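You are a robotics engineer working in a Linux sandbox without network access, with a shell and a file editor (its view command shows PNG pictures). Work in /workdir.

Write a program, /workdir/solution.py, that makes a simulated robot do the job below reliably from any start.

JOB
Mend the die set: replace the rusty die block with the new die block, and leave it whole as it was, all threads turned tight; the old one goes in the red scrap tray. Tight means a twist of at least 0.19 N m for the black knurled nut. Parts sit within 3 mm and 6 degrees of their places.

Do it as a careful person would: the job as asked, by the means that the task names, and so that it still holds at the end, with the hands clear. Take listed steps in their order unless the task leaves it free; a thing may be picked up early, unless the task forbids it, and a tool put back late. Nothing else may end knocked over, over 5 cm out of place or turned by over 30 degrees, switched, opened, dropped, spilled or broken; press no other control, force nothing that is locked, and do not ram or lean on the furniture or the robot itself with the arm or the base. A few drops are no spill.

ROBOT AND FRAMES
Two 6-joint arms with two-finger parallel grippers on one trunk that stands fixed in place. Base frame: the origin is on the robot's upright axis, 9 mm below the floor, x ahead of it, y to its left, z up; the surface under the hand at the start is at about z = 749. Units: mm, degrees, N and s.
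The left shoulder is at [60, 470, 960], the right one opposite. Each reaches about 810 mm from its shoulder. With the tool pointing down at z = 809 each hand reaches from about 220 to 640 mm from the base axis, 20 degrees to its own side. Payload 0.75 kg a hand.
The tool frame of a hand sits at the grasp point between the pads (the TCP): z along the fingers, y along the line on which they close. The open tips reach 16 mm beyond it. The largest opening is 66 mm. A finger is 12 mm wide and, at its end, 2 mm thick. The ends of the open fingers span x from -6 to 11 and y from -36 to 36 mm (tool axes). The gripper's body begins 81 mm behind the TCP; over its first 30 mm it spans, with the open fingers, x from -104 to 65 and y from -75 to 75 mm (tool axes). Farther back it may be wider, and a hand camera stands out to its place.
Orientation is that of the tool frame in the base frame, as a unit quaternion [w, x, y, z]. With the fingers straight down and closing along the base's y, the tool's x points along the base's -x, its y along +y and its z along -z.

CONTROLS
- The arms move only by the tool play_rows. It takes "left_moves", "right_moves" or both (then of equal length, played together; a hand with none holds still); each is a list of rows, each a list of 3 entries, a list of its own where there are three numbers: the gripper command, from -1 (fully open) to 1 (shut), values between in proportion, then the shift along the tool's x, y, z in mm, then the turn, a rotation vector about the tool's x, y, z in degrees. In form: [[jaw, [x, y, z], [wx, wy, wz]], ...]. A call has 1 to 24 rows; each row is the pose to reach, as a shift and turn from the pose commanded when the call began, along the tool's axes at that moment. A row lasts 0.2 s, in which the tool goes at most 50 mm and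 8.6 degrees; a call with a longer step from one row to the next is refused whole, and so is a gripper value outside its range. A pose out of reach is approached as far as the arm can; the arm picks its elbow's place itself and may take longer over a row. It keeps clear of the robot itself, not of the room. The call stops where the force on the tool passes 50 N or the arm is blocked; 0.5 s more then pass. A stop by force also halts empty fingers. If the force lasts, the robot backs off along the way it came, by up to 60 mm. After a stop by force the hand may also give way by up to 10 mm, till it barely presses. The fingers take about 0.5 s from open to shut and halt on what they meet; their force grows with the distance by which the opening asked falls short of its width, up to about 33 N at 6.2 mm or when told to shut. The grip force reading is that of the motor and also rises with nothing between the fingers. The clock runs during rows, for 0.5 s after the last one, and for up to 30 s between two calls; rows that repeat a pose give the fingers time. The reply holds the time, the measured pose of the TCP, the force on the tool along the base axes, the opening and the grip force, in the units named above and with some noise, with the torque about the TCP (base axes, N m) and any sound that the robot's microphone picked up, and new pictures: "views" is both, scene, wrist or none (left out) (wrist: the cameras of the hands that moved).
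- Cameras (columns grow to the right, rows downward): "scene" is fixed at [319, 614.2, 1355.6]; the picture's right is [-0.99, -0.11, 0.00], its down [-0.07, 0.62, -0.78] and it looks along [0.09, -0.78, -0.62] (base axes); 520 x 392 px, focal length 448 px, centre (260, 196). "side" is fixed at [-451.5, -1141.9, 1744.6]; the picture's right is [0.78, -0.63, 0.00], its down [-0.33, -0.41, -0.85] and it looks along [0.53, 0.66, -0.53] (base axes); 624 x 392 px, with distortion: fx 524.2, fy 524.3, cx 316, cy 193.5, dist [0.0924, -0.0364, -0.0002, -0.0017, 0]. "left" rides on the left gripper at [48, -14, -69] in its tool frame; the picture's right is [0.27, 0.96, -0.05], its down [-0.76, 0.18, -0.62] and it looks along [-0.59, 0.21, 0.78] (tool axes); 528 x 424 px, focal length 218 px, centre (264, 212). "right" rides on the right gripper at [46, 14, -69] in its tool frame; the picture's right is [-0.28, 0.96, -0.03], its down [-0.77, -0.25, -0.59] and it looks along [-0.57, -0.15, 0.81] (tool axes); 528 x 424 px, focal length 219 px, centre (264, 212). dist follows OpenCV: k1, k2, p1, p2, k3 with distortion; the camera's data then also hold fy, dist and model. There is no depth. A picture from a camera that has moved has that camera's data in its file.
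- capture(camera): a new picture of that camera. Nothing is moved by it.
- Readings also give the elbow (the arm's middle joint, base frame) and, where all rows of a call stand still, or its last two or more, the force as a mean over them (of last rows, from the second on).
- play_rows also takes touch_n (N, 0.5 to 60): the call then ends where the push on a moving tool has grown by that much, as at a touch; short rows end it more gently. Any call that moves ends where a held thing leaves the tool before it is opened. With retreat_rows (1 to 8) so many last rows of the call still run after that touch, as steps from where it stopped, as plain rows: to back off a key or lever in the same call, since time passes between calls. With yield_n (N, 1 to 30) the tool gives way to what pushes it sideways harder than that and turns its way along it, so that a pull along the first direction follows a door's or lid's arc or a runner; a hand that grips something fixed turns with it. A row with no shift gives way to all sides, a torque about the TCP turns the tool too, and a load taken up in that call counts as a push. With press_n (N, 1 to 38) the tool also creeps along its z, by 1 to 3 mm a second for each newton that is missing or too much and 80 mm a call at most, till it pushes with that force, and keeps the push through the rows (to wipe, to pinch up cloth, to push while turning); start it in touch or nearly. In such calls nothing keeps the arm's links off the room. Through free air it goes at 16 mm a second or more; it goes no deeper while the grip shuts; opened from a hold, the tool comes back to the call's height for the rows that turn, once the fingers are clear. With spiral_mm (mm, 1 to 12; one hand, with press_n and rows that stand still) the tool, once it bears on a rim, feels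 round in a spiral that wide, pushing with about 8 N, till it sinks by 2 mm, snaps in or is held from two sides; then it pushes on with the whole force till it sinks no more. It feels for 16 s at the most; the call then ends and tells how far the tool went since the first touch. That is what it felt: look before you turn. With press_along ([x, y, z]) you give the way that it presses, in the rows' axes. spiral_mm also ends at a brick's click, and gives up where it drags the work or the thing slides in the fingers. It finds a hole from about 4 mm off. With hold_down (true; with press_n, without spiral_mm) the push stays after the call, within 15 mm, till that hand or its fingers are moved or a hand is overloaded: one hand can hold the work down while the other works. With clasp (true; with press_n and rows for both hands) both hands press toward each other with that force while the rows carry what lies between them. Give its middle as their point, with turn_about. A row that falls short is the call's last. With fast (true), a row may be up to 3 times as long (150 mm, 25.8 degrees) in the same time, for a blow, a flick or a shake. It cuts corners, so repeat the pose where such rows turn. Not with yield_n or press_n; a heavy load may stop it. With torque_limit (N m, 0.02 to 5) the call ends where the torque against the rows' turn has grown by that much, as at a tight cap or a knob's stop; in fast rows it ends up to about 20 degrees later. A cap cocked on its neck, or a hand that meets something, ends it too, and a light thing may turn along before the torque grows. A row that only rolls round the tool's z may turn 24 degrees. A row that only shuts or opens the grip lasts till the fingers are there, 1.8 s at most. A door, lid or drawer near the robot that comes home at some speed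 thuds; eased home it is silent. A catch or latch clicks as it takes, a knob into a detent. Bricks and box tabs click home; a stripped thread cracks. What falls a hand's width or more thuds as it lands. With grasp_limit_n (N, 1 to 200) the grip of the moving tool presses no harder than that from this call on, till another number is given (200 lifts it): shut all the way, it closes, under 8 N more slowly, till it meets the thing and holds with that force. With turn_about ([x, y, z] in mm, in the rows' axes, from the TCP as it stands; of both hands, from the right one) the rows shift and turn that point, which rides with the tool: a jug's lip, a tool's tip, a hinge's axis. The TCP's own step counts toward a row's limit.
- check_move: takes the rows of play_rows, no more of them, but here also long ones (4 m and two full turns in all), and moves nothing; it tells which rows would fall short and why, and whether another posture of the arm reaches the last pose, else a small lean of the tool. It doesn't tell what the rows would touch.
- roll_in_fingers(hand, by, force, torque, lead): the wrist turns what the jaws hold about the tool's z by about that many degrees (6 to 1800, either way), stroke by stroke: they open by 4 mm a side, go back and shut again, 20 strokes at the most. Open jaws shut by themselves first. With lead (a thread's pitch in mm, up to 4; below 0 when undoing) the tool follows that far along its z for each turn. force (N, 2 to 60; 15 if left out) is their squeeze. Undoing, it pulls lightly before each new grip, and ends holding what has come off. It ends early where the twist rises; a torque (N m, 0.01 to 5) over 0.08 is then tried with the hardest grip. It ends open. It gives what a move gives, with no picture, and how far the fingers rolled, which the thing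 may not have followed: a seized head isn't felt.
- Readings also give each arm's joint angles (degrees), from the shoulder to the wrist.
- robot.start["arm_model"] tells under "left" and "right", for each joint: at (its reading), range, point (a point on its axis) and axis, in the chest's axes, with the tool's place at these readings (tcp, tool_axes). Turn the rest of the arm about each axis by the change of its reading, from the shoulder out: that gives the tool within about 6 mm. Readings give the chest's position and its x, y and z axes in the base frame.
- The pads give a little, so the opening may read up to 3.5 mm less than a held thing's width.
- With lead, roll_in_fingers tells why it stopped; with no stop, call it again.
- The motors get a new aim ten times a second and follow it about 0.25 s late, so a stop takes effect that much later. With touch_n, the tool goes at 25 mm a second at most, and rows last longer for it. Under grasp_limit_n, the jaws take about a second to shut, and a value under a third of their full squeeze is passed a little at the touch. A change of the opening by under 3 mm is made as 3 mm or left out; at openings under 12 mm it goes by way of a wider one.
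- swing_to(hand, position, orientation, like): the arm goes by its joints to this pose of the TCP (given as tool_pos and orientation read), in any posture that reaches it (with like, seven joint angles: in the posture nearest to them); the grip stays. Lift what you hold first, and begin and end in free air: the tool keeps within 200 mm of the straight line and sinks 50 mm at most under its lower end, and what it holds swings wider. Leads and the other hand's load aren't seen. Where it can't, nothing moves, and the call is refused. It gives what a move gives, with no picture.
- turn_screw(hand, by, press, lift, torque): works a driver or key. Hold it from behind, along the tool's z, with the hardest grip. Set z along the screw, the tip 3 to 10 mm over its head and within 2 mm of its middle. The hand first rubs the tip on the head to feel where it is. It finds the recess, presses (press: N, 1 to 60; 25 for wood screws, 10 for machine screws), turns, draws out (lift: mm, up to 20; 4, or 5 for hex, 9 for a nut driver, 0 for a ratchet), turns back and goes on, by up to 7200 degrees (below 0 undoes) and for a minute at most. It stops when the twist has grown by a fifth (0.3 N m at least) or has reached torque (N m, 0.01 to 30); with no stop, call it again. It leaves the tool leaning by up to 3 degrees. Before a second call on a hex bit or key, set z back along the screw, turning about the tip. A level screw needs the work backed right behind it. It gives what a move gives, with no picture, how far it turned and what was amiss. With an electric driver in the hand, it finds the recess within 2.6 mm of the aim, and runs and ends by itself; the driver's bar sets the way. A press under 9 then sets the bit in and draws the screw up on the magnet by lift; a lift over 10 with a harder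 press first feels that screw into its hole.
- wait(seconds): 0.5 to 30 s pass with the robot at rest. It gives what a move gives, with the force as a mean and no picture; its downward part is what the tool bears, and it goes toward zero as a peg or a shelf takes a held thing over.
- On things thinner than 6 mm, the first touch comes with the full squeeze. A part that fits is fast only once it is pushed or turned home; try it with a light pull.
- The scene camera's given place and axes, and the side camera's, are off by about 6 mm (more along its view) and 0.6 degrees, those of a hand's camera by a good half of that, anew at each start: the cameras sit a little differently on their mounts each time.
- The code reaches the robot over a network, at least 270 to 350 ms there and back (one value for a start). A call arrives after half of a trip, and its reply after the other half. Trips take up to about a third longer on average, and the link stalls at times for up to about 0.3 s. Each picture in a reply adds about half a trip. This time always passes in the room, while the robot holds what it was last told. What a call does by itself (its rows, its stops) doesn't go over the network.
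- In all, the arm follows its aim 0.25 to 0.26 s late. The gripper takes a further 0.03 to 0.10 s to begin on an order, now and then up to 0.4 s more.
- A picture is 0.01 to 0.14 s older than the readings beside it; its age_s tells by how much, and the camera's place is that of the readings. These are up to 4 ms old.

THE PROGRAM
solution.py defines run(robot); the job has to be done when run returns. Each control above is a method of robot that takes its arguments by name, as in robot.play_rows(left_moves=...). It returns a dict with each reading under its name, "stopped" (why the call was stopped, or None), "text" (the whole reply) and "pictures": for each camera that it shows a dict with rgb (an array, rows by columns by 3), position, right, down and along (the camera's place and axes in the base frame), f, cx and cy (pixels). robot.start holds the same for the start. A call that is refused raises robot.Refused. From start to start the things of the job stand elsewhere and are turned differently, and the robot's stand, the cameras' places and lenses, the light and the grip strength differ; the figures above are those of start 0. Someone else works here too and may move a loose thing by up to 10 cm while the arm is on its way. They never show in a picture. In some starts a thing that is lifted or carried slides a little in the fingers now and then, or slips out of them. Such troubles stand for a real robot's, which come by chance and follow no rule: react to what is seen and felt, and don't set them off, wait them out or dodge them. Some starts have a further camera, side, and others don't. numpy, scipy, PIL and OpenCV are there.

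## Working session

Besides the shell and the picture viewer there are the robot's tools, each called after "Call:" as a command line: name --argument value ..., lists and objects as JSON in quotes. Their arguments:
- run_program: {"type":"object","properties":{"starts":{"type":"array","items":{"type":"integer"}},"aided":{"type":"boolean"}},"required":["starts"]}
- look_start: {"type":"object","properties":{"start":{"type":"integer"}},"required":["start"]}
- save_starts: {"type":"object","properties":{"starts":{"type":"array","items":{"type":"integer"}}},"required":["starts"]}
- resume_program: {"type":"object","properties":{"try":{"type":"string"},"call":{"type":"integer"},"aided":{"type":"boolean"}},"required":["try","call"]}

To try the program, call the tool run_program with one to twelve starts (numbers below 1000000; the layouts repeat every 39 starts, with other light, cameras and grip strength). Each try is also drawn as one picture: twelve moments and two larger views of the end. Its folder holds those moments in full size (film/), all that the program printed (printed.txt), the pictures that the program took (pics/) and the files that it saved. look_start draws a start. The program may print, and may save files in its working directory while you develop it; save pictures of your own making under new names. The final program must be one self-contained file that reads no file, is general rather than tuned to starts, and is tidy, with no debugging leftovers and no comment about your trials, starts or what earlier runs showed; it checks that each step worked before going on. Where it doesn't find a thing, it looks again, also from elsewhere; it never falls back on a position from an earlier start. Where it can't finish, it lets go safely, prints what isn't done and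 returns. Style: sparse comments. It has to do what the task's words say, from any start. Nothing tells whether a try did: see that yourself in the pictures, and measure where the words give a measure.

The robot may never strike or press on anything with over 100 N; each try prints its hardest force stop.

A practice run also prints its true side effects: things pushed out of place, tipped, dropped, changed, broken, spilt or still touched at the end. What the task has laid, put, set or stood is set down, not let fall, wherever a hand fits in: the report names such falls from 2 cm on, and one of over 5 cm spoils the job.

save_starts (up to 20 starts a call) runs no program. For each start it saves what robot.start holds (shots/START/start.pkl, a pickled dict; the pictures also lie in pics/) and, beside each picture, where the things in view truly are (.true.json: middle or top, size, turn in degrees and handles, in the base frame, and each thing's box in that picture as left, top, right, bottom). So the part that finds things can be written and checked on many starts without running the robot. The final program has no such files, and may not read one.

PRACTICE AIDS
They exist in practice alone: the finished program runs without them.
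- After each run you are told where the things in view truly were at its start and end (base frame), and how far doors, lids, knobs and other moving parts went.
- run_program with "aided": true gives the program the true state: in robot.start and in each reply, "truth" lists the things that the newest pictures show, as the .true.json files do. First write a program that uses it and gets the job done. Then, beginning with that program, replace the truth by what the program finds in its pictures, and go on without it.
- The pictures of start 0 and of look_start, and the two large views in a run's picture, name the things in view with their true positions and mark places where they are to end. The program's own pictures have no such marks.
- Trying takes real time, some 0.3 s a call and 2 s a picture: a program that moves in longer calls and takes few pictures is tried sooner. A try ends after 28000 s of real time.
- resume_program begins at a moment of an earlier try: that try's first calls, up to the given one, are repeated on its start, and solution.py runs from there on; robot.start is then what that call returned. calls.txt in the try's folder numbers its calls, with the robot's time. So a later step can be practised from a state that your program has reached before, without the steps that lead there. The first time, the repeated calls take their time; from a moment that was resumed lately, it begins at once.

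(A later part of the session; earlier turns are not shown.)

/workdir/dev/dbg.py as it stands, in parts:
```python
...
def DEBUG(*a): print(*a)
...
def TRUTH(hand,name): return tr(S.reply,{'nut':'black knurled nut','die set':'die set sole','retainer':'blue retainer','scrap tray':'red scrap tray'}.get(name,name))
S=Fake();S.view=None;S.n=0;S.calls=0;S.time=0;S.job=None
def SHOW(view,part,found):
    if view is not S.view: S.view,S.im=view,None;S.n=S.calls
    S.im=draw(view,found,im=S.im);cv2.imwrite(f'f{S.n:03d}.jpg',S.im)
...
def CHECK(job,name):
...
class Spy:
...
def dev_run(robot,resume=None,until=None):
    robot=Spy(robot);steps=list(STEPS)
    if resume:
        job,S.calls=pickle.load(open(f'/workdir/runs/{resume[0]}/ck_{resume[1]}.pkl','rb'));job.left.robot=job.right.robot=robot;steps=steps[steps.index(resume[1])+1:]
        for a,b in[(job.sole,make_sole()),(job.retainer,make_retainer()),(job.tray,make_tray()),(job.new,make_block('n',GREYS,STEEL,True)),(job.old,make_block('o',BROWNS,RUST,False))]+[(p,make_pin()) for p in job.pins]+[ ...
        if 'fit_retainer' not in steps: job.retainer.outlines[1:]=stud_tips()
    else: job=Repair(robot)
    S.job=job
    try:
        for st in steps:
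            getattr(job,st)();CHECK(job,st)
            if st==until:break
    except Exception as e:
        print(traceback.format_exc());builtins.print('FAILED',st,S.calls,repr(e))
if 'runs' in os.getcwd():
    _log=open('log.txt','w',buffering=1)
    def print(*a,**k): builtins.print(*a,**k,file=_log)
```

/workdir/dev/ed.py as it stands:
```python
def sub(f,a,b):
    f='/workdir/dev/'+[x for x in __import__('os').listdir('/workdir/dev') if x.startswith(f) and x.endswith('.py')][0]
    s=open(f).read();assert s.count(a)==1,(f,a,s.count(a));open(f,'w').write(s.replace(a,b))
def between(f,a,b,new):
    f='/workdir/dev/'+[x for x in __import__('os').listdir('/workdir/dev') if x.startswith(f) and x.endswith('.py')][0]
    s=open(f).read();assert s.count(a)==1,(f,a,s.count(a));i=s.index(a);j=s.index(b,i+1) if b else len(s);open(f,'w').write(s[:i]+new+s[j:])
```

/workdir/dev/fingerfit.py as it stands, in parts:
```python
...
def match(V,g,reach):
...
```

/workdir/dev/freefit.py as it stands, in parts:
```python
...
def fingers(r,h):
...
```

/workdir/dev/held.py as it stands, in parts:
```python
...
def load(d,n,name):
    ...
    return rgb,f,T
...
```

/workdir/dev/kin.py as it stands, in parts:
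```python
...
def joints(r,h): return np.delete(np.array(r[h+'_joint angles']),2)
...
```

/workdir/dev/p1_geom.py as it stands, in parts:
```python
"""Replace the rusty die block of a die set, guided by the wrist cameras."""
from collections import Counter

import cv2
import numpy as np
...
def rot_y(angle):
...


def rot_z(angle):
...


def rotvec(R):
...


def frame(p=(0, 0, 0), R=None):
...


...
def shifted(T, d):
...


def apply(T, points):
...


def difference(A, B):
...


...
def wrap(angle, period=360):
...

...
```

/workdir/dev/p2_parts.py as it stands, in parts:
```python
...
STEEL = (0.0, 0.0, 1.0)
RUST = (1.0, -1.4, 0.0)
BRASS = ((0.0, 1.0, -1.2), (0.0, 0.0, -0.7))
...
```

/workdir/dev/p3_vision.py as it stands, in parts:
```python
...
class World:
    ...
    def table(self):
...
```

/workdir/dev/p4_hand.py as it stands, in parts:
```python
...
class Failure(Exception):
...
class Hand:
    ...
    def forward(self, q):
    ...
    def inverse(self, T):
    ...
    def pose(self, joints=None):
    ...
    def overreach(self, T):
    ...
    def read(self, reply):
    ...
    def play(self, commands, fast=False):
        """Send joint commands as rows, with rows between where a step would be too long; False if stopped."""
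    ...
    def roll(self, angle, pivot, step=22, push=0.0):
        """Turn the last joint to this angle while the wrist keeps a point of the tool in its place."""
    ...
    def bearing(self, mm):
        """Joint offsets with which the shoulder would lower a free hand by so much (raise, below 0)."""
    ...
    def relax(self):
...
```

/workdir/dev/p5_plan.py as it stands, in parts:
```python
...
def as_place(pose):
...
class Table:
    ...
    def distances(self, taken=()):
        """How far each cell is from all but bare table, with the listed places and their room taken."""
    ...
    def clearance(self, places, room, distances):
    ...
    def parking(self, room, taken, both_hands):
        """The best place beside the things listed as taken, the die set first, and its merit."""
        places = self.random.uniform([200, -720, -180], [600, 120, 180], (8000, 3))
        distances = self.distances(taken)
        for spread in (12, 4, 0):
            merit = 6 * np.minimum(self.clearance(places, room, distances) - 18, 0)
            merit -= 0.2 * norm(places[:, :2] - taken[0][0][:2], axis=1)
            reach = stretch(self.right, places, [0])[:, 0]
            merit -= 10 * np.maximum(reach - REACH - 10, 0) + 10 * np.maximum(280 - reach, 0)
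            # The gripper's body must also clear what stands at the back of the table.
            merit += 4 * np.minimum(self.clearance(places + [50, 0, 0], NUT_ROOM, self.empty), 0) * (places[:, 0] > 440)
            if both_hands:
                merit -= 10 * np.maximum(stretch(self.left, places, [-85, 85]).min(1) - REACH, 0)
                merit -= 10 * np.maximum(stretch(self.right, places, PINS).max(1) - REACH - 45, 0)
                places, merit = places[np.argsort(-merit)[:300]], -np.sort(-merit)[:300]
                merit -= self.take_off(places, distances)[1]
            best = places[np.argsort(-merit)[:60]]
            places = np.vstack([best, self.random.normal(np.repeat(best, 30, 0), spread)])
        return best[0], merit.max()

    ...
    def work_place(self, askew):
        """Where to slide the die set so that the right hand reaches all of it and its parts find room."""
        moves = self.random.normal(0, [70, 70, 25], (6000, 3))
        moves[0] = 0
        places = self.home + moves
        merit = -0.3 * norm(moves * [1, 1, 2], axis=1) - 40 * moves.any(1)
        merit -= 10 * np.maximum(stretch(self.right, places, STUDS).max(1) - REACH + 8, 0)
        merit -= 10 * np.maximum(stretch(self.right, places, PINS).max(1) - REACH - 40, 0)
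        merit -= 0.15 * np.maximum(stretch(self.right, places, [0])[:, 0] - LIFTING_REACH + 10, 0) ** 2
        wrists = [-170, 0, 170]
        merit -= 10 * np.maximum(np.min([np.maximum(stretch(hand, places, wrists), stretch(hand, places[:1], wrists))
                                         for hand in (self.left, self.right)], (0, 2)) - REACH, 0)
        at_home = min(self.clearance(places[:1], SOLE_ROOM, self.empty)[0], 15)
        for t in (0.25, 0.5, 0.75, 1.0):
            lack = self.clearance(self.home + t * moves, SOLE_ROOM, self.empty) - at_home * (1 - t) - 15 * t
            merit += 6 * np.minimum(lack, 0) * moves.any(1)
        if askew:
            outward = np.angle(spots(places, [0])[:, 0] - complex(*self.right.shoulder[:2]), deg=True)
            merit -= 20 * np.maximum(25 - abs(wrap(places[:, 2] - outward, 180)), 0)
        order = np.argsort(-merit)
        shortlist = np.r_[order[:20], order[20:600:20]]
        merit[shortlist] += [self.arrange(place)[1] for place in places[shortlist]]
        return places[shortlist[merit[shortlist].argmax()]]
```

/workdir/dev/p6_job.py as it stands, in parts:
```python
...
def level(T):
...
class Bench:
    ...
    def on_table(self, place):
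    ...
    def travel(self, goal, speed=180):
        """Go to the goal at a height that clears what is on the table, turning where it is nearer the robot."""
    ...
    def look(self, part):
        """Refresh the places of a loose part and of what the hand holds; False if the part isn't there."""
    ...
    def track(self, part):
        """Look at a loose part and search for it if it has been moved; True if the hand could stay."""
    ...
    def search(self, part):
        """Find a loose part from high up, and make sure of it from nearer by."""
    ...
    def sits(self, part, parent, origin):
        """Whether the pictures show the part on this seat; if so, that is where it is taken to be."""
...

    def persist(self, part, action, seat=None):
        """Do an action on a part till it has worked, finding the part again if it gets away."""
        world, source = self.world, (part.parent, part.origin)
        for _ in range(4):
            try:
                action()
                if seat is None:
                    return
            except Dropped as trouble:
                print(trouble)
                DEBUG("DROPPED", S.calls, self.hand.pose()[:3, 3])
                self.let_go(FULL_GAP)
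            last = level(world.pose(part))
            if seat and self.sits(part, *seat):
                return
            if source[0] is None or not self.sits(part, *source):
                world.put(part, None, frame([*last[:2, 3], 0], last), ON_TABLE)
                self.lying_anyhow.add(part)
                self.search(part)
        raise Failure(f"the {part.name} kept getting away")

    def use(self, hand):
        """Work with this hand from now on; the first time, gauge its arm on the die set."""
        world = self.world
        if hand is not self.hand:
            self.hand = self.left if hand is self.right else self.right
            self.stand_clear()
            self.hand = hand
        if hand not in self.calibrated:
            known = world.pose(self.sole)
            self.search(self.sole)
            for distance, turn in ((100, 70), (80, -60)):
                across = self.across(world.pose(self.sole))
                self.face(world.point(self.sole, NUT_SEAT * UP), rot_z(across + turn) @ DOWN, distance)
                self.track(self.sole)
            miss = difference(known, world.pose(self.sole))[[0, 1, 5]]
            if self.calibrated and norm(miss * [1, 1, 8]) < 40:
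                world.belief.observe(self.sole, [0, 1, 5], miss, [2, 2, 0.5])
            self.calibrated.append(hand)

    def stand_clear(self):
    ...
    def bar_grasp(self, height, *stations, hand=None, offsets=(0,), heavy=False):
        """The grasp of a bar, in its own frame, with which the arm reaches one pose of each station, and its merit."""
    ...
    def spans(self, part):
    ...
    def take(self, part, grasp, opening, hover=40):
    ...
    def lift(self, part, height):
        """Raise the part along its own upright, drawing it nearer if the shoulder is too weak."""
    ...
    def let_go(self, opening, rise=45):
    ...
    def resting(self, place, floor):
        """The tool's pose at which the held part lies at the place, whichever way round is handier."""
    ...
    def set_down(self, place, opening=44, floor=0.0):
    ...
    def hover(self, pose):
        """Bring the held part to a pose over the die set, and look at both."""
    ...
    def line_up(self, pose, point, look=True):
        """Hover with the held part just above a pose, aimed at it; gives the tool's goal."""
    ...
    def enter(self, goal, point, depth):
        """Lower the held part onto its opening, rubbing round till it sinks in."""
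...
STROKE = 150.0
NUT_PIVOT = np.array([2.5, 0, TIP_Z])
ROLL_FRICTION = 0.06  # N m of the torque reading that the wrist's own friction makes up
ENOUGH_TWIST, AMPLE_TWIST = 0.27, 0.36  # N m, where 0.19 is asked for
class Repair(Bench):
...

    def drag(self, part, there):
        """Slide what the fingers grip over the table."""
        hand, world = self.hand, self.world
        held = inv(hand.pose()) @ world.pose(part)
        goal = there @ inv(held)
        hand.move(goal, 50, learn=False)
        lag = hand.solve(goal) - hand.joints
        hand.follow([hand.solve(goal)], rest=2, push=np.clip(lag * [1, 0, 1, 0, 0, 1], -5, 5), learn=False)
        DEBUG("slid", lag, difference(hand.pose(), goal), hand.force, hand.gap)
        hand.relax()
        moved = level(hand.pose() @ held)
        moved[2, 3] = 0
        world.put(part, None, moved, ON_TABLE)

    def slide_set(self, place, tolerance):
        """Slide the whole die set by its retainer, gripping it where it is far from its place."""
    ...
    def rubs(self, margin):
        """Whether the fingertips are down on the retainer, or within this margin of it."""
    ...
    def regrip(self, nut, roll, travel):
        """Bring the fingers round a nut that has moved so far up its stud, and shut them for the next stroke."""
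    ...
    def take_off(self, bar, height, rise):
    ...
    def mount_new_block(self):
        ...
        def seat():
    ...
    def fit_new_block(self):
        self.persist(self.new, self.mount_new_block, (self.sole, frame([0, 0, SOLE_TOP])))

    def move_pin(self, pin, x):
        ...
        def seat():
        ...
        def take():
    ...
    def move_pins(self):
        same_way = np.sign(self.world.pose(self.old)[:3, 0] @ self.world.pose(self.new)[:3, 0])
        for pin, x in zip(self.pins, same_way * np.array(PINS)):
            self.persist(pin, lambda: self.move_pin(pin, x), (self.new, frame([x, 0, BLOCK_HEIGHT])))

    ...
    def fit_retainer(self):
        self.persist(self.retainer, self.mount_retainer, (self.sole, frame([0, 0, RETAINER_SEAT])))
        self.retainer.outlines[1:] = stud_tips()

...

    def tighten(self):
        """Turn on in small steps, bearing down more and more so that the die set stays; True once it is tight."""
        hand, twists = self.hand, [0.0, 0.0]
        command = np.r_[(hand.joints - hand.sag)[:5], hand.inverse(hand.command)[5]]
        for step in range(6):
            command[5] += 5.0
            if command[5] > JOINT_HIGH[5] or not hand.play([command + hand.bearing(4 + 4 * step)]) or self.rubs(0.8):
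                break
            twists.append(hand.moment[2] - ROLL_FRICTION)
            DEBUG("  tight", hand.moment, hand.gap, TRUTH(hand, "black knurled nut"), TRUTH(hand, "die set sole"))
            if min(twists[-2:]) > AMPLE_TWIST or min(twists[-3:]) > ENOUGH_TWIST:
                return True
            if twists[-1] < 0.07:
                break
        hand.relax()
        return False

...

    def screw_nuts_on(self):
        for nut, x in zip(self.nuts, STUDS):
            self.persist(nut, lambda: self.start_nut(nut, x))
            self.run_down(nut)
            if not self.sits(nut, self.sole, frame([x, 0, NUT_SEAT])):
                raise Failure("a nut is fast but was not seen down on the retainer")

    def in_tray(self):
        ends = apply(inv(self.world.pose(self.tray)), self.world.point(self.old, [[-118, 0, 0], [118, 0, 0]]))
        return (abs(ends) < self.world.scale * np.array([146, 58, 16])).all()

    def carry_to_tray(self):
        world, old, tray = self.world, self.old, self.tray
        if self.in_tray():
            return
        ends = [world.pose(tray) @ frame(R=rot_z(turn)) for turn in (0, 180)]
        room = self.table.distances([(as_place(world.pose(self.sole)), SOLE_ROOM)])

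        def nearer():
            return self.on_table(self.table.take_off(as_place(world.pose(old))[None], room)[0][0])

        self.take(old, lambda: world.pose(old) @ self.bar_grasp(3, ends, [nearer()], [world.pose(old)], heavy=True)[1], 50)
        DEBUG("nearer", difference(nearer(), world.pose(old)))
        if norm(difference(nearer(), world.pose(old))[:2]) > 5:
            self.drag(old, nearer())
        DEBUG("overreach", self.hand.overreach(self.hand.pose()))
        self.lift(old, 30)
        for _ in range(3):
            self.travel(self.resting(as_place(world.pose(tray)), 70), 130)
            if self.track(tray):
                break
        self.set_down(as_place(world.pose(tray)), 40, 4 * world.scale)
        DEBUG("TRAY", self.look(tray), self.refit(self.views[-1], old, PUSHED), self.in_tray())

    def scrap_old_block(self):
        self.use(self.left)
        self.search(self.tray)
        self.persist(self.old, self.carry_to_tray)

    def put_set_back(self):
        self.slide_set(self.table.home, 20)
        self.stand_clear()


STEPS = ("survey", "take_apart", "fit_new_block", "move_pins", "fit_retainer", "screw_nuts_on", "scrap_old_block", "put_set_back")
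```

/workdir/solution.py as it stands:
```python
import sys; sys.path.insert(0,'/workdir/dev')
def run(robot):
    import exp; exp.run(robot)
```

Call:
resume_program --try "024_start23" --call 222

```text
start 23: the program ran to its end; ended at 1200 s after 479 calls; force stops 0; side effects: ds block is still touched; ds body hangs over the edge; picture: runs/025_start23/film.png
truly, at the start (base frame, mm): die set sole middle [380.0, 5.0, 768.0], turned -85.0 degrees; new die block middle [509.0, -183.0, 760.0], turned -112.0 degrees; blue retainer middle [380.0, 5.0, 786.0], turned -85.0 degrees; black knurled nut middle [375.0, 56.0, 797.0], turned -85.0 degrees; black knurled nut middle [385.0, -46.0, 799.0], turned -126.0 degrees; rusty die block middle [380.0, 5.0, 758.0], turned -85.0 degrees; red scrap tray top [552.0, 372.0, 746.0], turned -96.0 degrees; red scrap tray middle [552.0, 372.0, 758.0], turned -96.0 degrees; spares board middle [468.0, -301.0, 752.0], turned -61.0 degrees; die set leaflet middle [747.0, 4.0, 874.0], turned -90.0 degrees
truly, at the end (base frame, mm): die set sole middle [286.0, -96.0, 768.0], turned -92.0 degrees; new die block middle [287.0, -94.0, 789.0], turned -93.0 degrees; punch pin middle [393.0, -72.0, 757.0], turned -74.0 degrees; punch pin middle [400.0, -174.0, 757.0], turned -86.0 degrees; blue retainer middle [335.0, -428.0, 746.0], turned -70.0 degrees; black knurled nut middle [460.0, -64.0, 749.0], turned -40.0 degrees; black knurled nut middle [521.0, -464.0, 749.0], turned -3.0 degrees; rusty die block middle [394.0, -72.0, 749.0], turned -86.0 degrees; red scrap tray top [552.0, 372.0, 746.0], turned -96.0 degrees; spares board middle [468.0, -301.0, 752.0], turned -61.0 degrees; red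 scrap tray middle [552.0, 372.0, 758.0], turned -96.0 degrees
```

```bash
cd /workdir && cat > /tmp/v.py <<'E'
import sys,re
t=open(sys.argv[1]).read().split('variant ')[1:]
R={}
for b in t:
    st=b.split('  line')[1:]
    R.setdefault(b.split()[0],[]).append(' > '.join(','.join(re.findall(r'enter (\S+)',s)) for s in st))
for k in R: print(k,' | '.join(R[k]))
E
python /tmp/v.py runs/025_start23/log.txt
```

```text
0 6.0 > -0.4,-0.3,-0.0,-0.1,8.8 | 5.8 > -0.3,-0.0,-0.0,0.3,8.4 | 5.7 > 2.9,4.9 | 6.4 > 4.1 | 6.2 > 0.4,5.9 | 5.0 > 3.9 | 4.5 > -0.4,-0.1,-0.0,-0.0,8.7 | 6.4 > 4.0
1 4.1 > 3.1 | 4.4 > -1.1,6.3 | 4.2 > 3.5 | 5.5 > 0.9,5.8 | 4.7 > -0.5,-0.0,5.9 | 4.7 > -0.3,-0.3,4.6 | 6.2 > -0.4,-0.1,-0.4,4.4 | 5.4 > -0.5,-0.2,-0.3,-0.2,8.0
-1 5.9 > 3.8 | 6.4 > 4.1 | 5.8 > -0.6,-0.1,6.0 | 6.1 > -0.5,-0.1,-0.2,-0.0,6.1 | 5.1 > -0.0,0.2,0.3,6.4 | 5.7 > 4.5 | 5.1 > -0.7,-0.1,4.4 | 5.9 > -0.5,0.1,-0.1,0.1,0.3
```

```bash
cd /workdir/dev && cat > exp.py <<'E'
from dbg import *
import dbg
def run(robot):
    robot=Spy(robot)
    job,S.calls=pickle.load(open('/workdir/runs/024_start23/ck_take_apart.pkl','rb'));job.left.robot=job.right.robot=robot;S.job=job
    def fit_on(seat,entries,tip=0.0):
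        hand,world,part=job.hand,job.world,job.hand.load
        point=lambda:apply(inv(hand.pose()),world.point(part,tip*UP))
        def rel():
            r=inv(seat())@world.pose(part);return np.r_[r[:3,3],rotvec(r)]
        old=dbg.DEBUG
        def D(*a):
            old(*a)
            if a[0]=='  enter' and height==entries[1]:
                k=rel();s=world.pose(job.sole);job.look(job.sole);old('REL',a[1],'arm',k[[0,1,5]],'seen',rel()[[0,1,5]],'tilt',rel()[3:5],'set moved',difference(world.pose(job.sole),s)[[0,1,5]],TRUTH(hand,'die set'))
        dbg.DEBUG=D
        for rep in range(10):
            t=0;dbg.print('variant',t)
            job.hover(lambda:shifted(seat(),(entries[0]*world.scale+14)*UP))
            for height in entries:
                goal=job.line_up(lambda:shifted(seat(),height*world.scale*UP)@frame(R=rot_y(t)),point)
                if not job.enter(goal,point(),3.0): break
        raise Failure('end')
    job.fit_on=fit_on
    try: job.mount_new_block()
    except Failure: pass
E
```

```text
(no output)
```

Call:
resume_program --try "024_start23" --call 222 --aided true

```text
start 23: the program ran to its end; ended at 733 s after 221 calls; force stops 0; side effects: ds block is still touched; picture: runs/026_start23/film.png
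truly, at the start (base frame, mm): die set sole middle [380.0, 5.0, 768.0], turned -85.0 degrees; new die block middle [509.0, -183.0, 760.0], turned -112.0 degrees; blue retainer middle [380.0, 5.0, 786.0], turned -85.0 degrees; black knurled nut middle [375.0, 56.0, 797.0], turned -85.0 degrees; black knurled nut middle [385.0, -46.0, 799.0], turned -126.0 degrees; rusty die block middle [380.0, 5.0, 758.0], turned -85.0 degrees; red scrap tray top [552.0, 372.0, 746.0], turned -96.0 degrees; red scrap tray middle [552.0, 372.0, 758.0], turned -96.0 degrees; spares board middle [468.0, -301.0, 752.0], turned -61.0 degrees; die set leaflet middle [747.0, 4.0, 874.0], turned -90.0 degrees
truly, at the end (base frame, mm): die set sole middle [301.0, -77.0, 768.0], turned -91.0 degrees; new die block middle [300.0, -78.0, 783.0], turned -91.0 degrees; punch pin middle [387.0, 31.0, 757.0], turned -87.0 degrees; punch pin middle [393.0, -72.0, 757.0], turned -74.0 degrees; punch pin middle [400.0, -174.0, 757.0], turned -86.0 degrees; blue retainer middle [335.0, -428.0, 746.0], turned -70.0 degrees; black knurled nut middle [460.0, -64.0, 749.0], turned -40.0 degrees; rusty die block middle [394.0, -72.0, 749.0], turned -86.0 degrees; red scrap tray top [552.0, 372.0, 746.0], turned -96.0 degrees; spares board middle [468.0, -301.0, 752.0], turned -61.0 degrees; red scrap tray middle [552.0, 372.0, 758.0], turned -96.0 degrees; die set leaflet middle [747.0, 4.0, 874.0], turned -90.0 degrees
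```

```bash
cd /workdir && grep -E "variant|REL" runs/026_start23/log.txt | sed 's/  */ /g'
```

```text
variant 0
REL -0.0 arm [-0.59 1.74 -0.41] seen [-0.42 1.81 -0.45] tilt [0.01 0.05] set moved [-0.27 0.31 -0.03] [(311, -60, 768, -90, 0)]
REL 7.1 arm [ 2.67 -1.06 -0.22] seen [ 0.8 -0.11 -0.02] tilt [-0.41 -1.02] set moved [-0.94 -1.65 -0.21] [(310, -62, 768, -90, 0)]
variant 0
REL 2.9 arm [ 1.1 0.16 -0.06] seen [ 0.81 -0.07 -0.02] tilt [-0.62 -0.08] set moved [-0.07 0.19 0.05] [(310, -63, 768, -90, 0)]
REL 5.7 arm [ 2.11 -0.49 -0.04] seen [ 0.95 -0.07 -0.03] tilt [-0.64 -0.32] set moved [-0.49 -1.1 -0.08] [(309, -64, 768, -90, 0)]
variant 0
REL 4.3 arm [ 0.9 0.22 -0.32] seen [ 0.8 0.26 -0.34] tilt [-0.45 -0.14] set moved [-0.34 -0.09 0.03] [(308, -65, 768, -90, 0)]
variant 0
REL -0.1 arm [-0.1 -0.36 0.21] seen [-0.04 -0.49 0.16] tilt [-0.16 0.29] set moved [-0.13 0.09 0.01] [(307, -66, 768, -91, 0)]
REL 5.7 arm [ 2.9 -0.51 -0.07] seen [ 0.89 -0.02 -0.04] tilt [-0.53 1.15] set moved [-0.78 -1.75 -0.1 ] [(307, -68, 768, -91, 0)]
variant 0
REL 0.1 arm [-1.31 1.52 -0.37] seen [-1.35 1.62 -0.38] tilt [ 0.09 -0.11] set moved [-0.22 0.13 -0.03] [(306, -69, 768, -91, 0)]
REL 0.0 arm [-1.71 0.49 -0.11] seen [-1.58 0.34 -0.18] tilt [-0.13 -0.09] set moved [-0.02 0.04 0.02] [(306, -69, 768, -91, 0)]
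REL -0.0 arm [-1.95 0.7 -0.26] seen [-1.93 0.55 -0.15] tilt [-0.03 0.06] set moved [ 0.03 -0.06 -0.03] [(306, -69, 768, -91, 0)]
REL 5.5 arm [ 1.59 -0.13 -0.16] seen [ 0.34 0.24 -0.25] tilt [-0.43 1.4 ] set moved [-0.5 -0.83 0.02] [(305, -70, 768, -91, 0)]
variant 0
REL 2.9 arm [ 0.81 0.21 -0.2 ] seen [ 0.71 0.17 -0.18] tilt [-0.15 -0.61] set moved [-0.12 -0.07 0. ] [(304, -71, 768, -91, 0)]
REL 6.2 arm [ 2.69 -0.58 -0.26] seen [ 0.8 0.03 -0.03] tilt [-0.66 -0.95] set moved [-0.81 -1.77 -0.15] [(304, -73, 768, -91, 0)]
variant 0
REL 3.5 arm [ 0.66 0.39 -0.08] seen [ 0.82 0.03 -0.02] tilt [-0.49 -0.23] set moved [-0.04 0.43 0.02] [(303, -74, 768, -91, 0)]
variant 0
REL -0.3 arm [-0.86 0.1 -0.19] seen [-0.84 0.04 -0.22] tilt [-0.28 0.06] set moved [-0.12 0.22 0.01] [(303, -75, 768, -91, 0)]
REL -0.2 arm [-1.44 -0.15 0.13] seen [-1.69 -0.27 0.12] tilt [-0.18 -0.06] set moved [ 0.27 -0.12 0.01] [(303, -75, 768, -91, 0)]
REL -0.1 arm [-0.87 -0.4 0.3 ] seen [-0.97 -0.38 0.3 ] tilt [-0.2 -0.06] set moved [-0.25 0.06 -0.01] [(303, -75, 768, -91, 0)]
REL 4.1 arm [ 1.27 0.06 -0. ] seen [ 0.9 0.03 -0.05] tilt [-0.37 0.59] set moved [-0.2 -0.07 0.05] [(303, -75, 768, -91, 0)]
variant 0
REL 3.5 arm [ 0.69 0.06 -0.07] seen [ 0.86 0.09 -0.12] tilt [-0.6 -0.35] set moved [-0.07 0.17 0.01] [(302, -76, 768, -91, 0)]
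variant 0
REL -0.4 arm [-0.88 -0.03 -0.1 ] seen [-1.23 -0.29 -0.07] tilt [-0.23 0.23] set moved [-0.01 0.11 0.01] [(301, -76, 768, -91, 0)]
REL -0.1 arm [-0.67 -0.31 0.23] seen [-1.2 -0.61 0.3 ] tilt [-0.32 -0.1 ] set moved [ 0.21 -0.26 -0.03] [(301, -76, 768, -91, 0)]
REL -0.2 arm [-1.16 -1.32 0.44] seen [-1.04 -1.03 0.53] tilt [-0.3 -0.06] set moved [-0.21 -0.03 0.01] [(301, -76, 768, -91, 0)]
REL 5.3 arm [ 2.03 -0.5 0.08] seen [ 0.89 0.05 -0.02] tilt [-0.62 0.61] set moved [-1. -0.92 0.09] [(301, -77, 768, -91, 0)]
```

```bash
cd /workdir/dev && grep -n "for radius in\|for moves in" p6_job.py && python - <<'E'
from ed import *
sub('p6','''        for _ in range(4):
            self.hover(lambda: shifted(seat(), (entries[0]''','''        for _ in range(6):
            self.hover(lambda: shifted(seat(), (entries[0]''')
between('p6','    def tighten(','    def screw_nuts_on(','''    def twist(self):
        """The torque with which the hand turns a nut home."""
        return -self.hand.moment @ self.hand.forward(self.hand.joints)[:3, 2] - ROLL_FRICTION

    def tighten(self, twists):
        """Turn on in small steps, bearing down more and more so that the die set stays; True once it is tight."""
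        hand = self.hand
        command = np.r_[(hand.joints - hand.sag)[:5], hand.inverse(hand.command)[5]]
        for step in range(7):
            twists.append(self.twist())
            DEBUG("  tight", round(twists[-1], 2), hand.gap, TRUTH(hand, "black knurled nut"), TRUTH(hand, "die set sole"))
            if sum(np.greater(twists, AMPLE_TWIST)) >= 2 or sum(np.greater(twists, ENOUGH_TWIST)) >= 4:
                return True
            command[5] += 5.0
            if (twists[-1] < 0.07 or command[5] > JOINT_HIGH[5]
                    or not hand.play([command + hand.bearing(3 * step)]) or self.rubs(0.8)):
                break
        hand.relax()
        return False

    def run_down(self, nut):
        """Spin the nut down its thread, in short turns once it may come to its seat."""
        hand, turned, twists = self.hand, 0, []
        while turned < 3600:
            if hand.joints[5] > STROKE - 8 or not self.spans(nut) or self.rubs(1.2):
                self.regrip(nut, -STROKE, -0.8)
            angle = 2 * STROKE if turned < 500 else 20
            hand.roll(min(hand.joints[5] + angle, STROKE), NUT_PIVOT, min(angle / 1.9, 22))
            turned += angle
            if self.twist() < 0.1:
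                twists.clear()
            elif self.spans(nut) and not self.rubs(0.8):
                DEBUG("  snug", turned)
                if self.tighten(twists):
                    return self.let_go(44)
        raise Failure("a nut did not come tight")

''')
sub('p2','RUST = (1.0, -1.4, 0.0)','RUST = ((1.0, -1.4, 0.0), (0.15, 0.5, -0.65))')
sub('p5','merit = 6 * np.minimum(self.clearance(places, room, distances) - 18, 0)','''lack = np.maximum(20 - self.clearance(places, room, distances), 0)
            merit = -lack * (3 + np.minimum(lack, 20))''')
sub('p5','[70, 70, 25], (6000, 3)','[70, 70, 35], (9000, 3)')
E
cd ..; ls -d runs/*/ck_survey.pkl | cut -d/ -f2 | tr '\n' ' '; time python dev/t_map.py new runs/024_* runs/022_* runs/023_start5 runs/017_start{0,2}
```

```text
240:            for moves in range(4):
362:        for radius in (1.2, 2.0, 2.8, 3.6, None):
011_start7 017_start0 017_start1 017_start2 017_start3 017_start5 017_start8 022_start1 022_start8 023_start11 023_start14 023_start23 023_start3 023_start32 023_start5 024_start105 024_start11 024_start14 024_start147 024_start160 024_start204 024_start23 024_start3 024_start32 024_start77 24_start105 k1.03 [ 41. -75.  -6.] lever [494.] clear [18, 20, 21, 20, 20] left [124.] slide 97.0
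024_start11 k0.96 [-12. -30.  10.] lever [489.] clear [28, 20, 20, 21, 20] left [7.] slide 140.0
024_start14 k0.97 [-82. -88.   8.] lever [487.] clear [16, 20, 22, 21, 20] left [7.] slide 140.0
24_start147 k0.94 [ -10. -153.  -48.] lever [496.] clear [13, 17, 16, 20, 20] left [58.] slide 80.0
24_start160 k0.97 [-79. -60. -17.] lever [482.] clear [15, 21, 20, 20, 20] left [12.] slide 100.0
24_start204 k1.08 [  -3. -112.  -32.] lever [482.] clear [26, 7, 20, 20, 20] left [9.] slide 60.0
024_start23 k0.95 [-11. -95. -24.] lever [493.] clear [7, 16, 18, 21, 21] left [2.] slide 40.0
/024_start3 k0.96 [  -6. -111.    2.] lever [516.] clear [18, 19, 21, 20, 22] left [5.] slide 100.0
024_start32 k1.00 [0. 0. 0.] lever [477.] clear [45, 20, 22, 20, 20] left [6.] slide 120.0
024_start77 k1.04 [  7. -69. -30.] lever [480.] clear [4, 15, 20, 21, 20] left [5.] slide 100.0
/022_start1 k1.08 [ -94. -138.  -33.] lever [410.] clear [12, 21, 21, 20, 15] left [9.] slide 120.0
/022_start8 k1.01 [ -74. -124.  -13.] lever [492.] clear [9, 19, 18, 20, 16] left [6.] slide 120.0
/023_start5 k1.05 [0. 0. 0.] lever [488.] clear [22, 20, 20, 21, 21] left [7.] slide 119.0
/017_start0 k0.99 [-55. -53. -40.] lever [483.] clear [27, 22, 21, 20, 20] left [43.] slide 60.0
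/017_start2 k1.08 [-17. -47.   2.] lever [485.] clear [17, 22, 20, 20, 20] left [5.] slide 100.0
real	0m32.414s
user	0m32.149s
sys	0m0.247s
```

View /tmp/m.png

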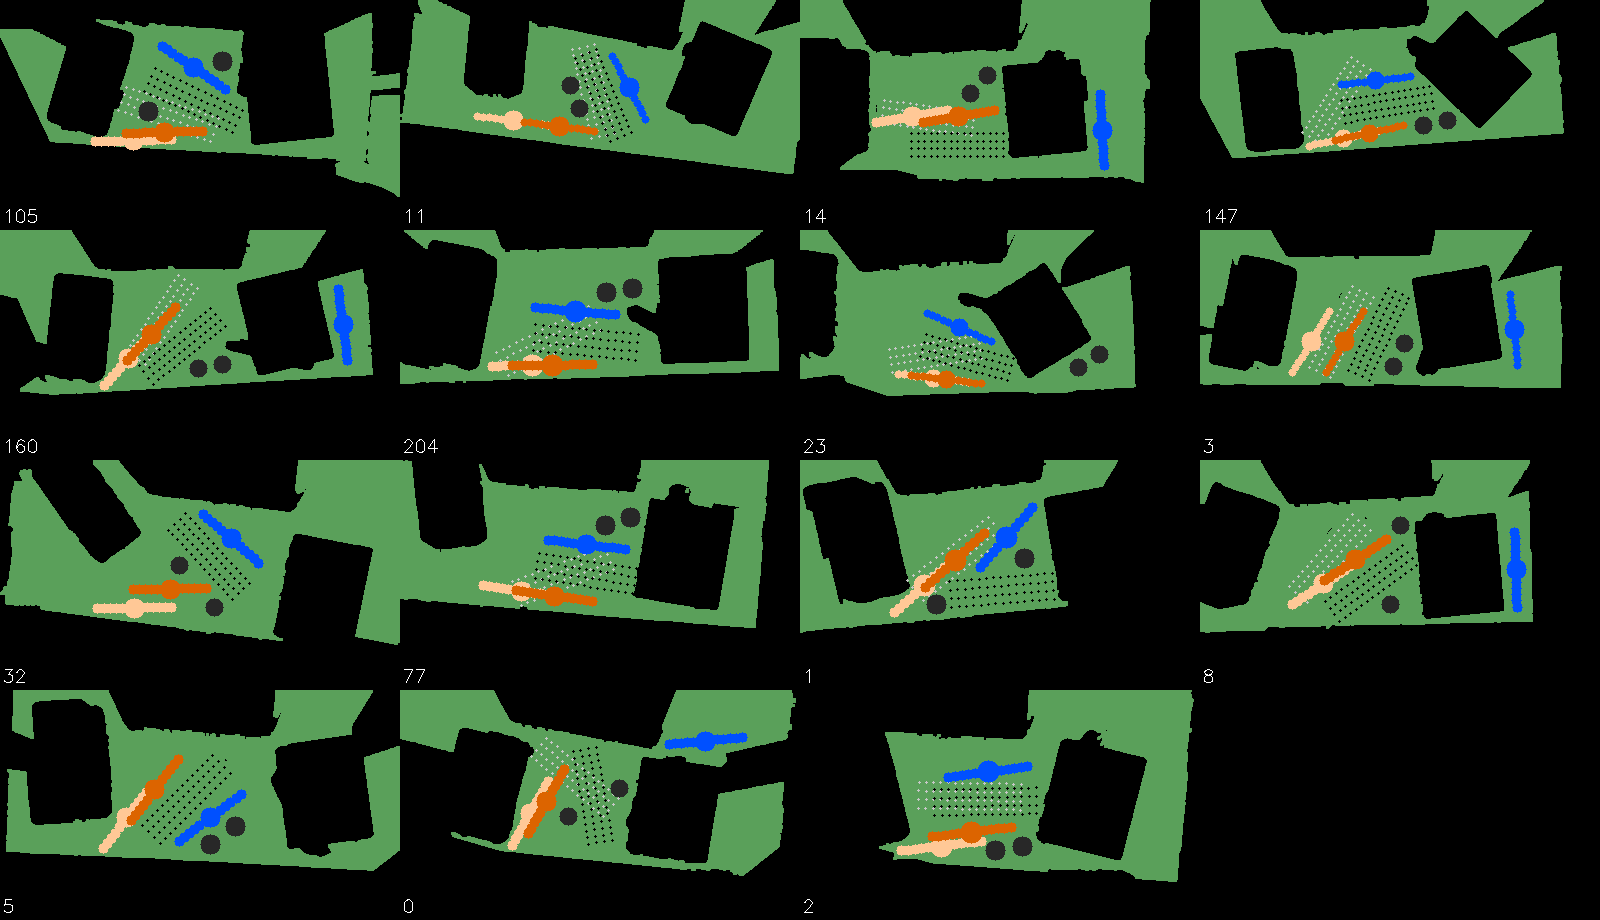

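```bash
cd /workdir/dev && python - <<'E'
from ed import *
sub('p5','''lack = np.maximum(20 - self.clearance(places, room, distances), 0)
            merit = -lack * (3 + np.minimum(lack, 20))''','''lack = np.maximum(18 - self.clearance(places, room, distances), 0)
            merit = -lack * (6 + both_hands * np.minimum(lack, 20))''')
between('p6','    def persist(','    def use(','''    def persist(self, part, action, worked=None):
        """Do an action on a part till it has worked, finding the part again if it gets away."""
        world, source = self.world, (part.parent, part.origin)
        for _ in range(4):
            try:
                action()
                if worked is None:
                    return
            except Dropped as trouble:
                print(trouble)
                DEBUG("DROPPED", S.calls, self.hand.pose()[:3, 3])
                self.let_go(FULL_GAP)
            last = level(world.pose(part))
            if worked and worked():
                return
            if source[0] is None or not self.sits(part, *source):
                world.put(part, None, frame([*last[:2, 3], 0], last), ON_TABLE)
                self.lying_anyhow.add(part)
                self.search(part)
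        raise Failure(f"the {part.name} kept getting away")

''')
sub('p6','self.mount_new_block, (self.sole, frame([0, 0, SOLE_TOP])))','self.mount_new_block, lambda: self.sits(self.new, self.sole, frame([0, 0, SOLE_TOP])))')
sub('p6','lambda: self.move_pin(pin, x), (self.new, frame([x, 0, BLOCK_HEIGHT])))','lambda: self.move_pin(pin, x), lambda: self.sits(pin, self.new, frame([x, 0, BLOCK_HEIGHT])))')
sub('p6','self.mount_retainer, (self.sole, frame([0, 0, RETAINER_SEAT])))','self.mount_retainer,\n                     lambda: self.sits(self.retainer, self.sole, frame([0, 0, RETAINER_SEAT])))')
between('p6','    def in_tray(',None,'''    def in_tray(self):
        ends = apply(inv(self.world.pose(self.tray)), self.world.point(self.old, [[-118, 0, 0], [118, 0, 0]]))
        return (abs(ends) < self.world.scale * np.array([146, 58, 16])).all()

    def make_room(self, bar):
        """Slide the die set away from a bar that lies too close beside it for the fingers."""
        sole = self.world.pose(self.sole)
        along, beside, _ = apply(inv(sole), self.world.pose(bar)[:3, 3])
        if abs(along) < 150 and abs(beside) < 70:
            self.slide_set(as_place(sole @ frame([0, beside - np.copysign(85, beside), 0])), 1)

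    def carry_to_tray(self):
        world, old, tray = self.world, self.old, self.tray
        if self.in_tray():
            return
        self.make_room(old)
        self.use(self.left)
        ends = [world.pose(tray) @ frame(R=rot_z(turn)) for turn in (0, 180)]
        room = self.table.distances([(as_place(world.pose(self.sole)), SOLE_ROOM)])

        def nearer():
            return self.on_table(self.table.take_off(as_place(world.pose(old))[None], room)[0][0])

        self.take(old, lambda: world.pose(old) @ self.bar_grasp(3, ends, [nearer()], [world.pose(old)], heavy=True)[1], 44)
        DEBUG("nearer", difference(nearer(), world.pose(old)))
        if norm(difference(nearer(), world.pose(old))[:2]) > 5:
            self.drag(old, nearer())
        DEBUG("overreach", self.hand.overreach(self.hand.pose()))
        self.lift(old, 30)
        for _ in range(3):
            self.travel(self.resting(as_place(world.pose(tray)), 70), 130)
            if self.track(tray):
                break
        self.set_down(as_place(world.pose(tray)), 40, 4 * world.scale)

    def scrap_old_block(self):
        self.use(self.left)
        self.search(self.tray)
        self.persist(self.old, self.carry_to_tray, lambda: self.look(self.old) and self.in_tray())

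    def put_set_back(self):
        self.slide_set(self.table.home, 20)
        self.stand_clear()
        miss = as_place(self.world.pose(self.sole)) - self.table.home
        if norm(miss[:2]) > 40 or abs(wrap(miss[2])) > 25:
            raise Failure("the die set would not slide back")

    def steps(self):
        return {"find the parts": self.survey,
                "take the die set apart": self.take_apart,
                "fit the new die block": self.fit_new_block,
                "move the punch pins over": self.move_pins,
                "fit the retainer": self.fit_retainer,
                "screw the nuts on": self.screw_nuts_on,
                "put the rusty die block in the scrap tray": self.scrap_old_block,
                "slide the die set back": self.put_set_back}

    def give_up(self):
        """Set down what the hand holds, and take the hand away."""
        hand = self.hand
        with suppress(Failure):
            if hand.load is not None:
                self.set_down(self.free_place(hand.load))
        with suppress(Failure):
            self.let_go(44)
            self.stand_clear()


def run(robot):
    job = Repair(robot)
    steps = job.steps()
    try:
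        for name, step in list(steps.items()):
            step()
            del steps[name]
    except (Failure, robot.Refused) as trouble:
        print(f"Stopped because {trouble}. Not done: {'; '.join(steps)}.")
        job.give_up()
    else:
        print("The die set is mended, and the rusty die block is in the scrap tray.")
''')
sub('p6','''    def drag(self, part, there):''','''    def free_place(self, part):
        """A place on the table for the part, clear of all the others where they lie now."""
        world, rooms = self.world, {self.sole: SOLE_ROOM}
        rooms.update({other: NUT_ROOM if other.round else BAR_ROOM for other in [*self.parking, part]})
        taken = [(as_place(world.pose(other)), room) for other, room in rooms.items() if other.parent is None]
        return self.table.parking(rooms[part], taken, False)[0]

    def drag(self, part, there):''')
sub('p1','from collections import Counter\n','from collections import Counter\nfrom contextlib import suppress\n')
s=open('dbg.py').read()
s=s.replace("steps=list(STEPS)",'steps=["survey","take_apart","fit_new_block","move_pins","fit_retainer","screw_nuts_on","scrap_old_block","put_set_back"]')
s=s.replace("builtins.print('FAILED',st,S.calls,repr(e))","builtins.print('FAILED',st,S.calls,repr(e))\n        if not until: job.give_up()")
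open('dbg.py','w').write(s)
E
cat > build.py <<'E'
"""Concatenate p1..p6 into the final one-file program, without the development hooks."""
import glob,re,sys,ast
src='\n\n\n'.join(open(f).read().strip('\n') for f in sorted(glob.glob('/workdir/dev/p[0-9]*.py')))+'\n'
out='\n'.join(l for l in src.split('\n') if not re.match(r'\s*(DEBUG|SHOW|CHECK)\(',l) and not l.endswith('# DEV'))
tree=ast.parse(out)
assert not re.search(r'DEBUG|SHOW|CHECK|TRUTH|S\.calls',out)
names=re.findall(r'\w+',out)
defs=[n.name for n in ast.walk(tree) if isinstance(n,(ast.FunctionDef,ast.ClassDef))]+[t.id for n in tree.body if isinstance(n,ast.Assign) for t in ast.walk(n.targets[0]) if isinstance(t,ast.Name)]
print('lines',out.count('\n'),'unused',[d for d in defs if names.count(d)==1 and not d.startswith('__')],'long',[i+1 for i,l in enumerate(out.split('\n')) if len(l)>120])
open(sys.argv[1] if len(sys.argv)>1 else '/workdir/solution.py','w').write(out)
E
cat > stub.py <<'E'
import sys; sys.path.insert(0,'/workdir/dev')
def run(robot):
    import dbg; dbg.dev_run(robot)
E
python build.py /tmp/sol.py; cp stub.py ../solution.py; grep -m3 " tight " ../runs/024_start3/log.txt; grep -m2 "tighten<" ../runs/024_start3/trace.txt | cut -c1-250
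```

```text
lines 1771 unused ['tilt', 'run'] long [622, 702, 910, 942, 1573, 1607, 1717]
  tight [-0.65  0.47  0.2 ] 23.8 [(396, -39, 805, 163, 0), (451, -515, 756, -81, 0)] [(399, -90, 776, -87, 0)]
  tight [-0.42  0.39  0.27] 23.8 [(396, -39, 805, 159, 0), (451, -515, 756, -81, 0)] [(399, -90, 776, -87, 0)]
  tight [-0.46  0.5   0.31] 23.8 [(396, -39, 805, 154, 0), (451, -515, 756, -81, 0)] [(399, -90, 776, -87, 0)]
501 r n1 j1.0 p [395.2 -40.2 818.7] q [ 51.5  47.8  61.5   1.6  70.8 -86.1] q-c [ 0.02 -0.99 -0.22 -0.04  0.26 -1.14] sag [0.   0.45 0.   0.   0.1  0.  ] g 23.8 32.2 F [1.8, 2.3, 5.1] M [-0.65, 0.47, 0.2] tighten<run_down<screw_nuts_on<dev_run
502 r n1 j1.0 p [395.3 -40.2 818.6] q [ 51.5  47.8  61.6   1.6  70.7 -81.5] q-c [ 0.01 -1.43 -0.15 -0.03  0.15 -1.54] sag [0.   0.45 0.   0.   0.1  0.  ] g 23.8 32.1 F [-4.0, -6.9, 7.8] M [-0.42, 0.39, 0.27] tighten<run_down<screw_nuts_on<dev_run
```

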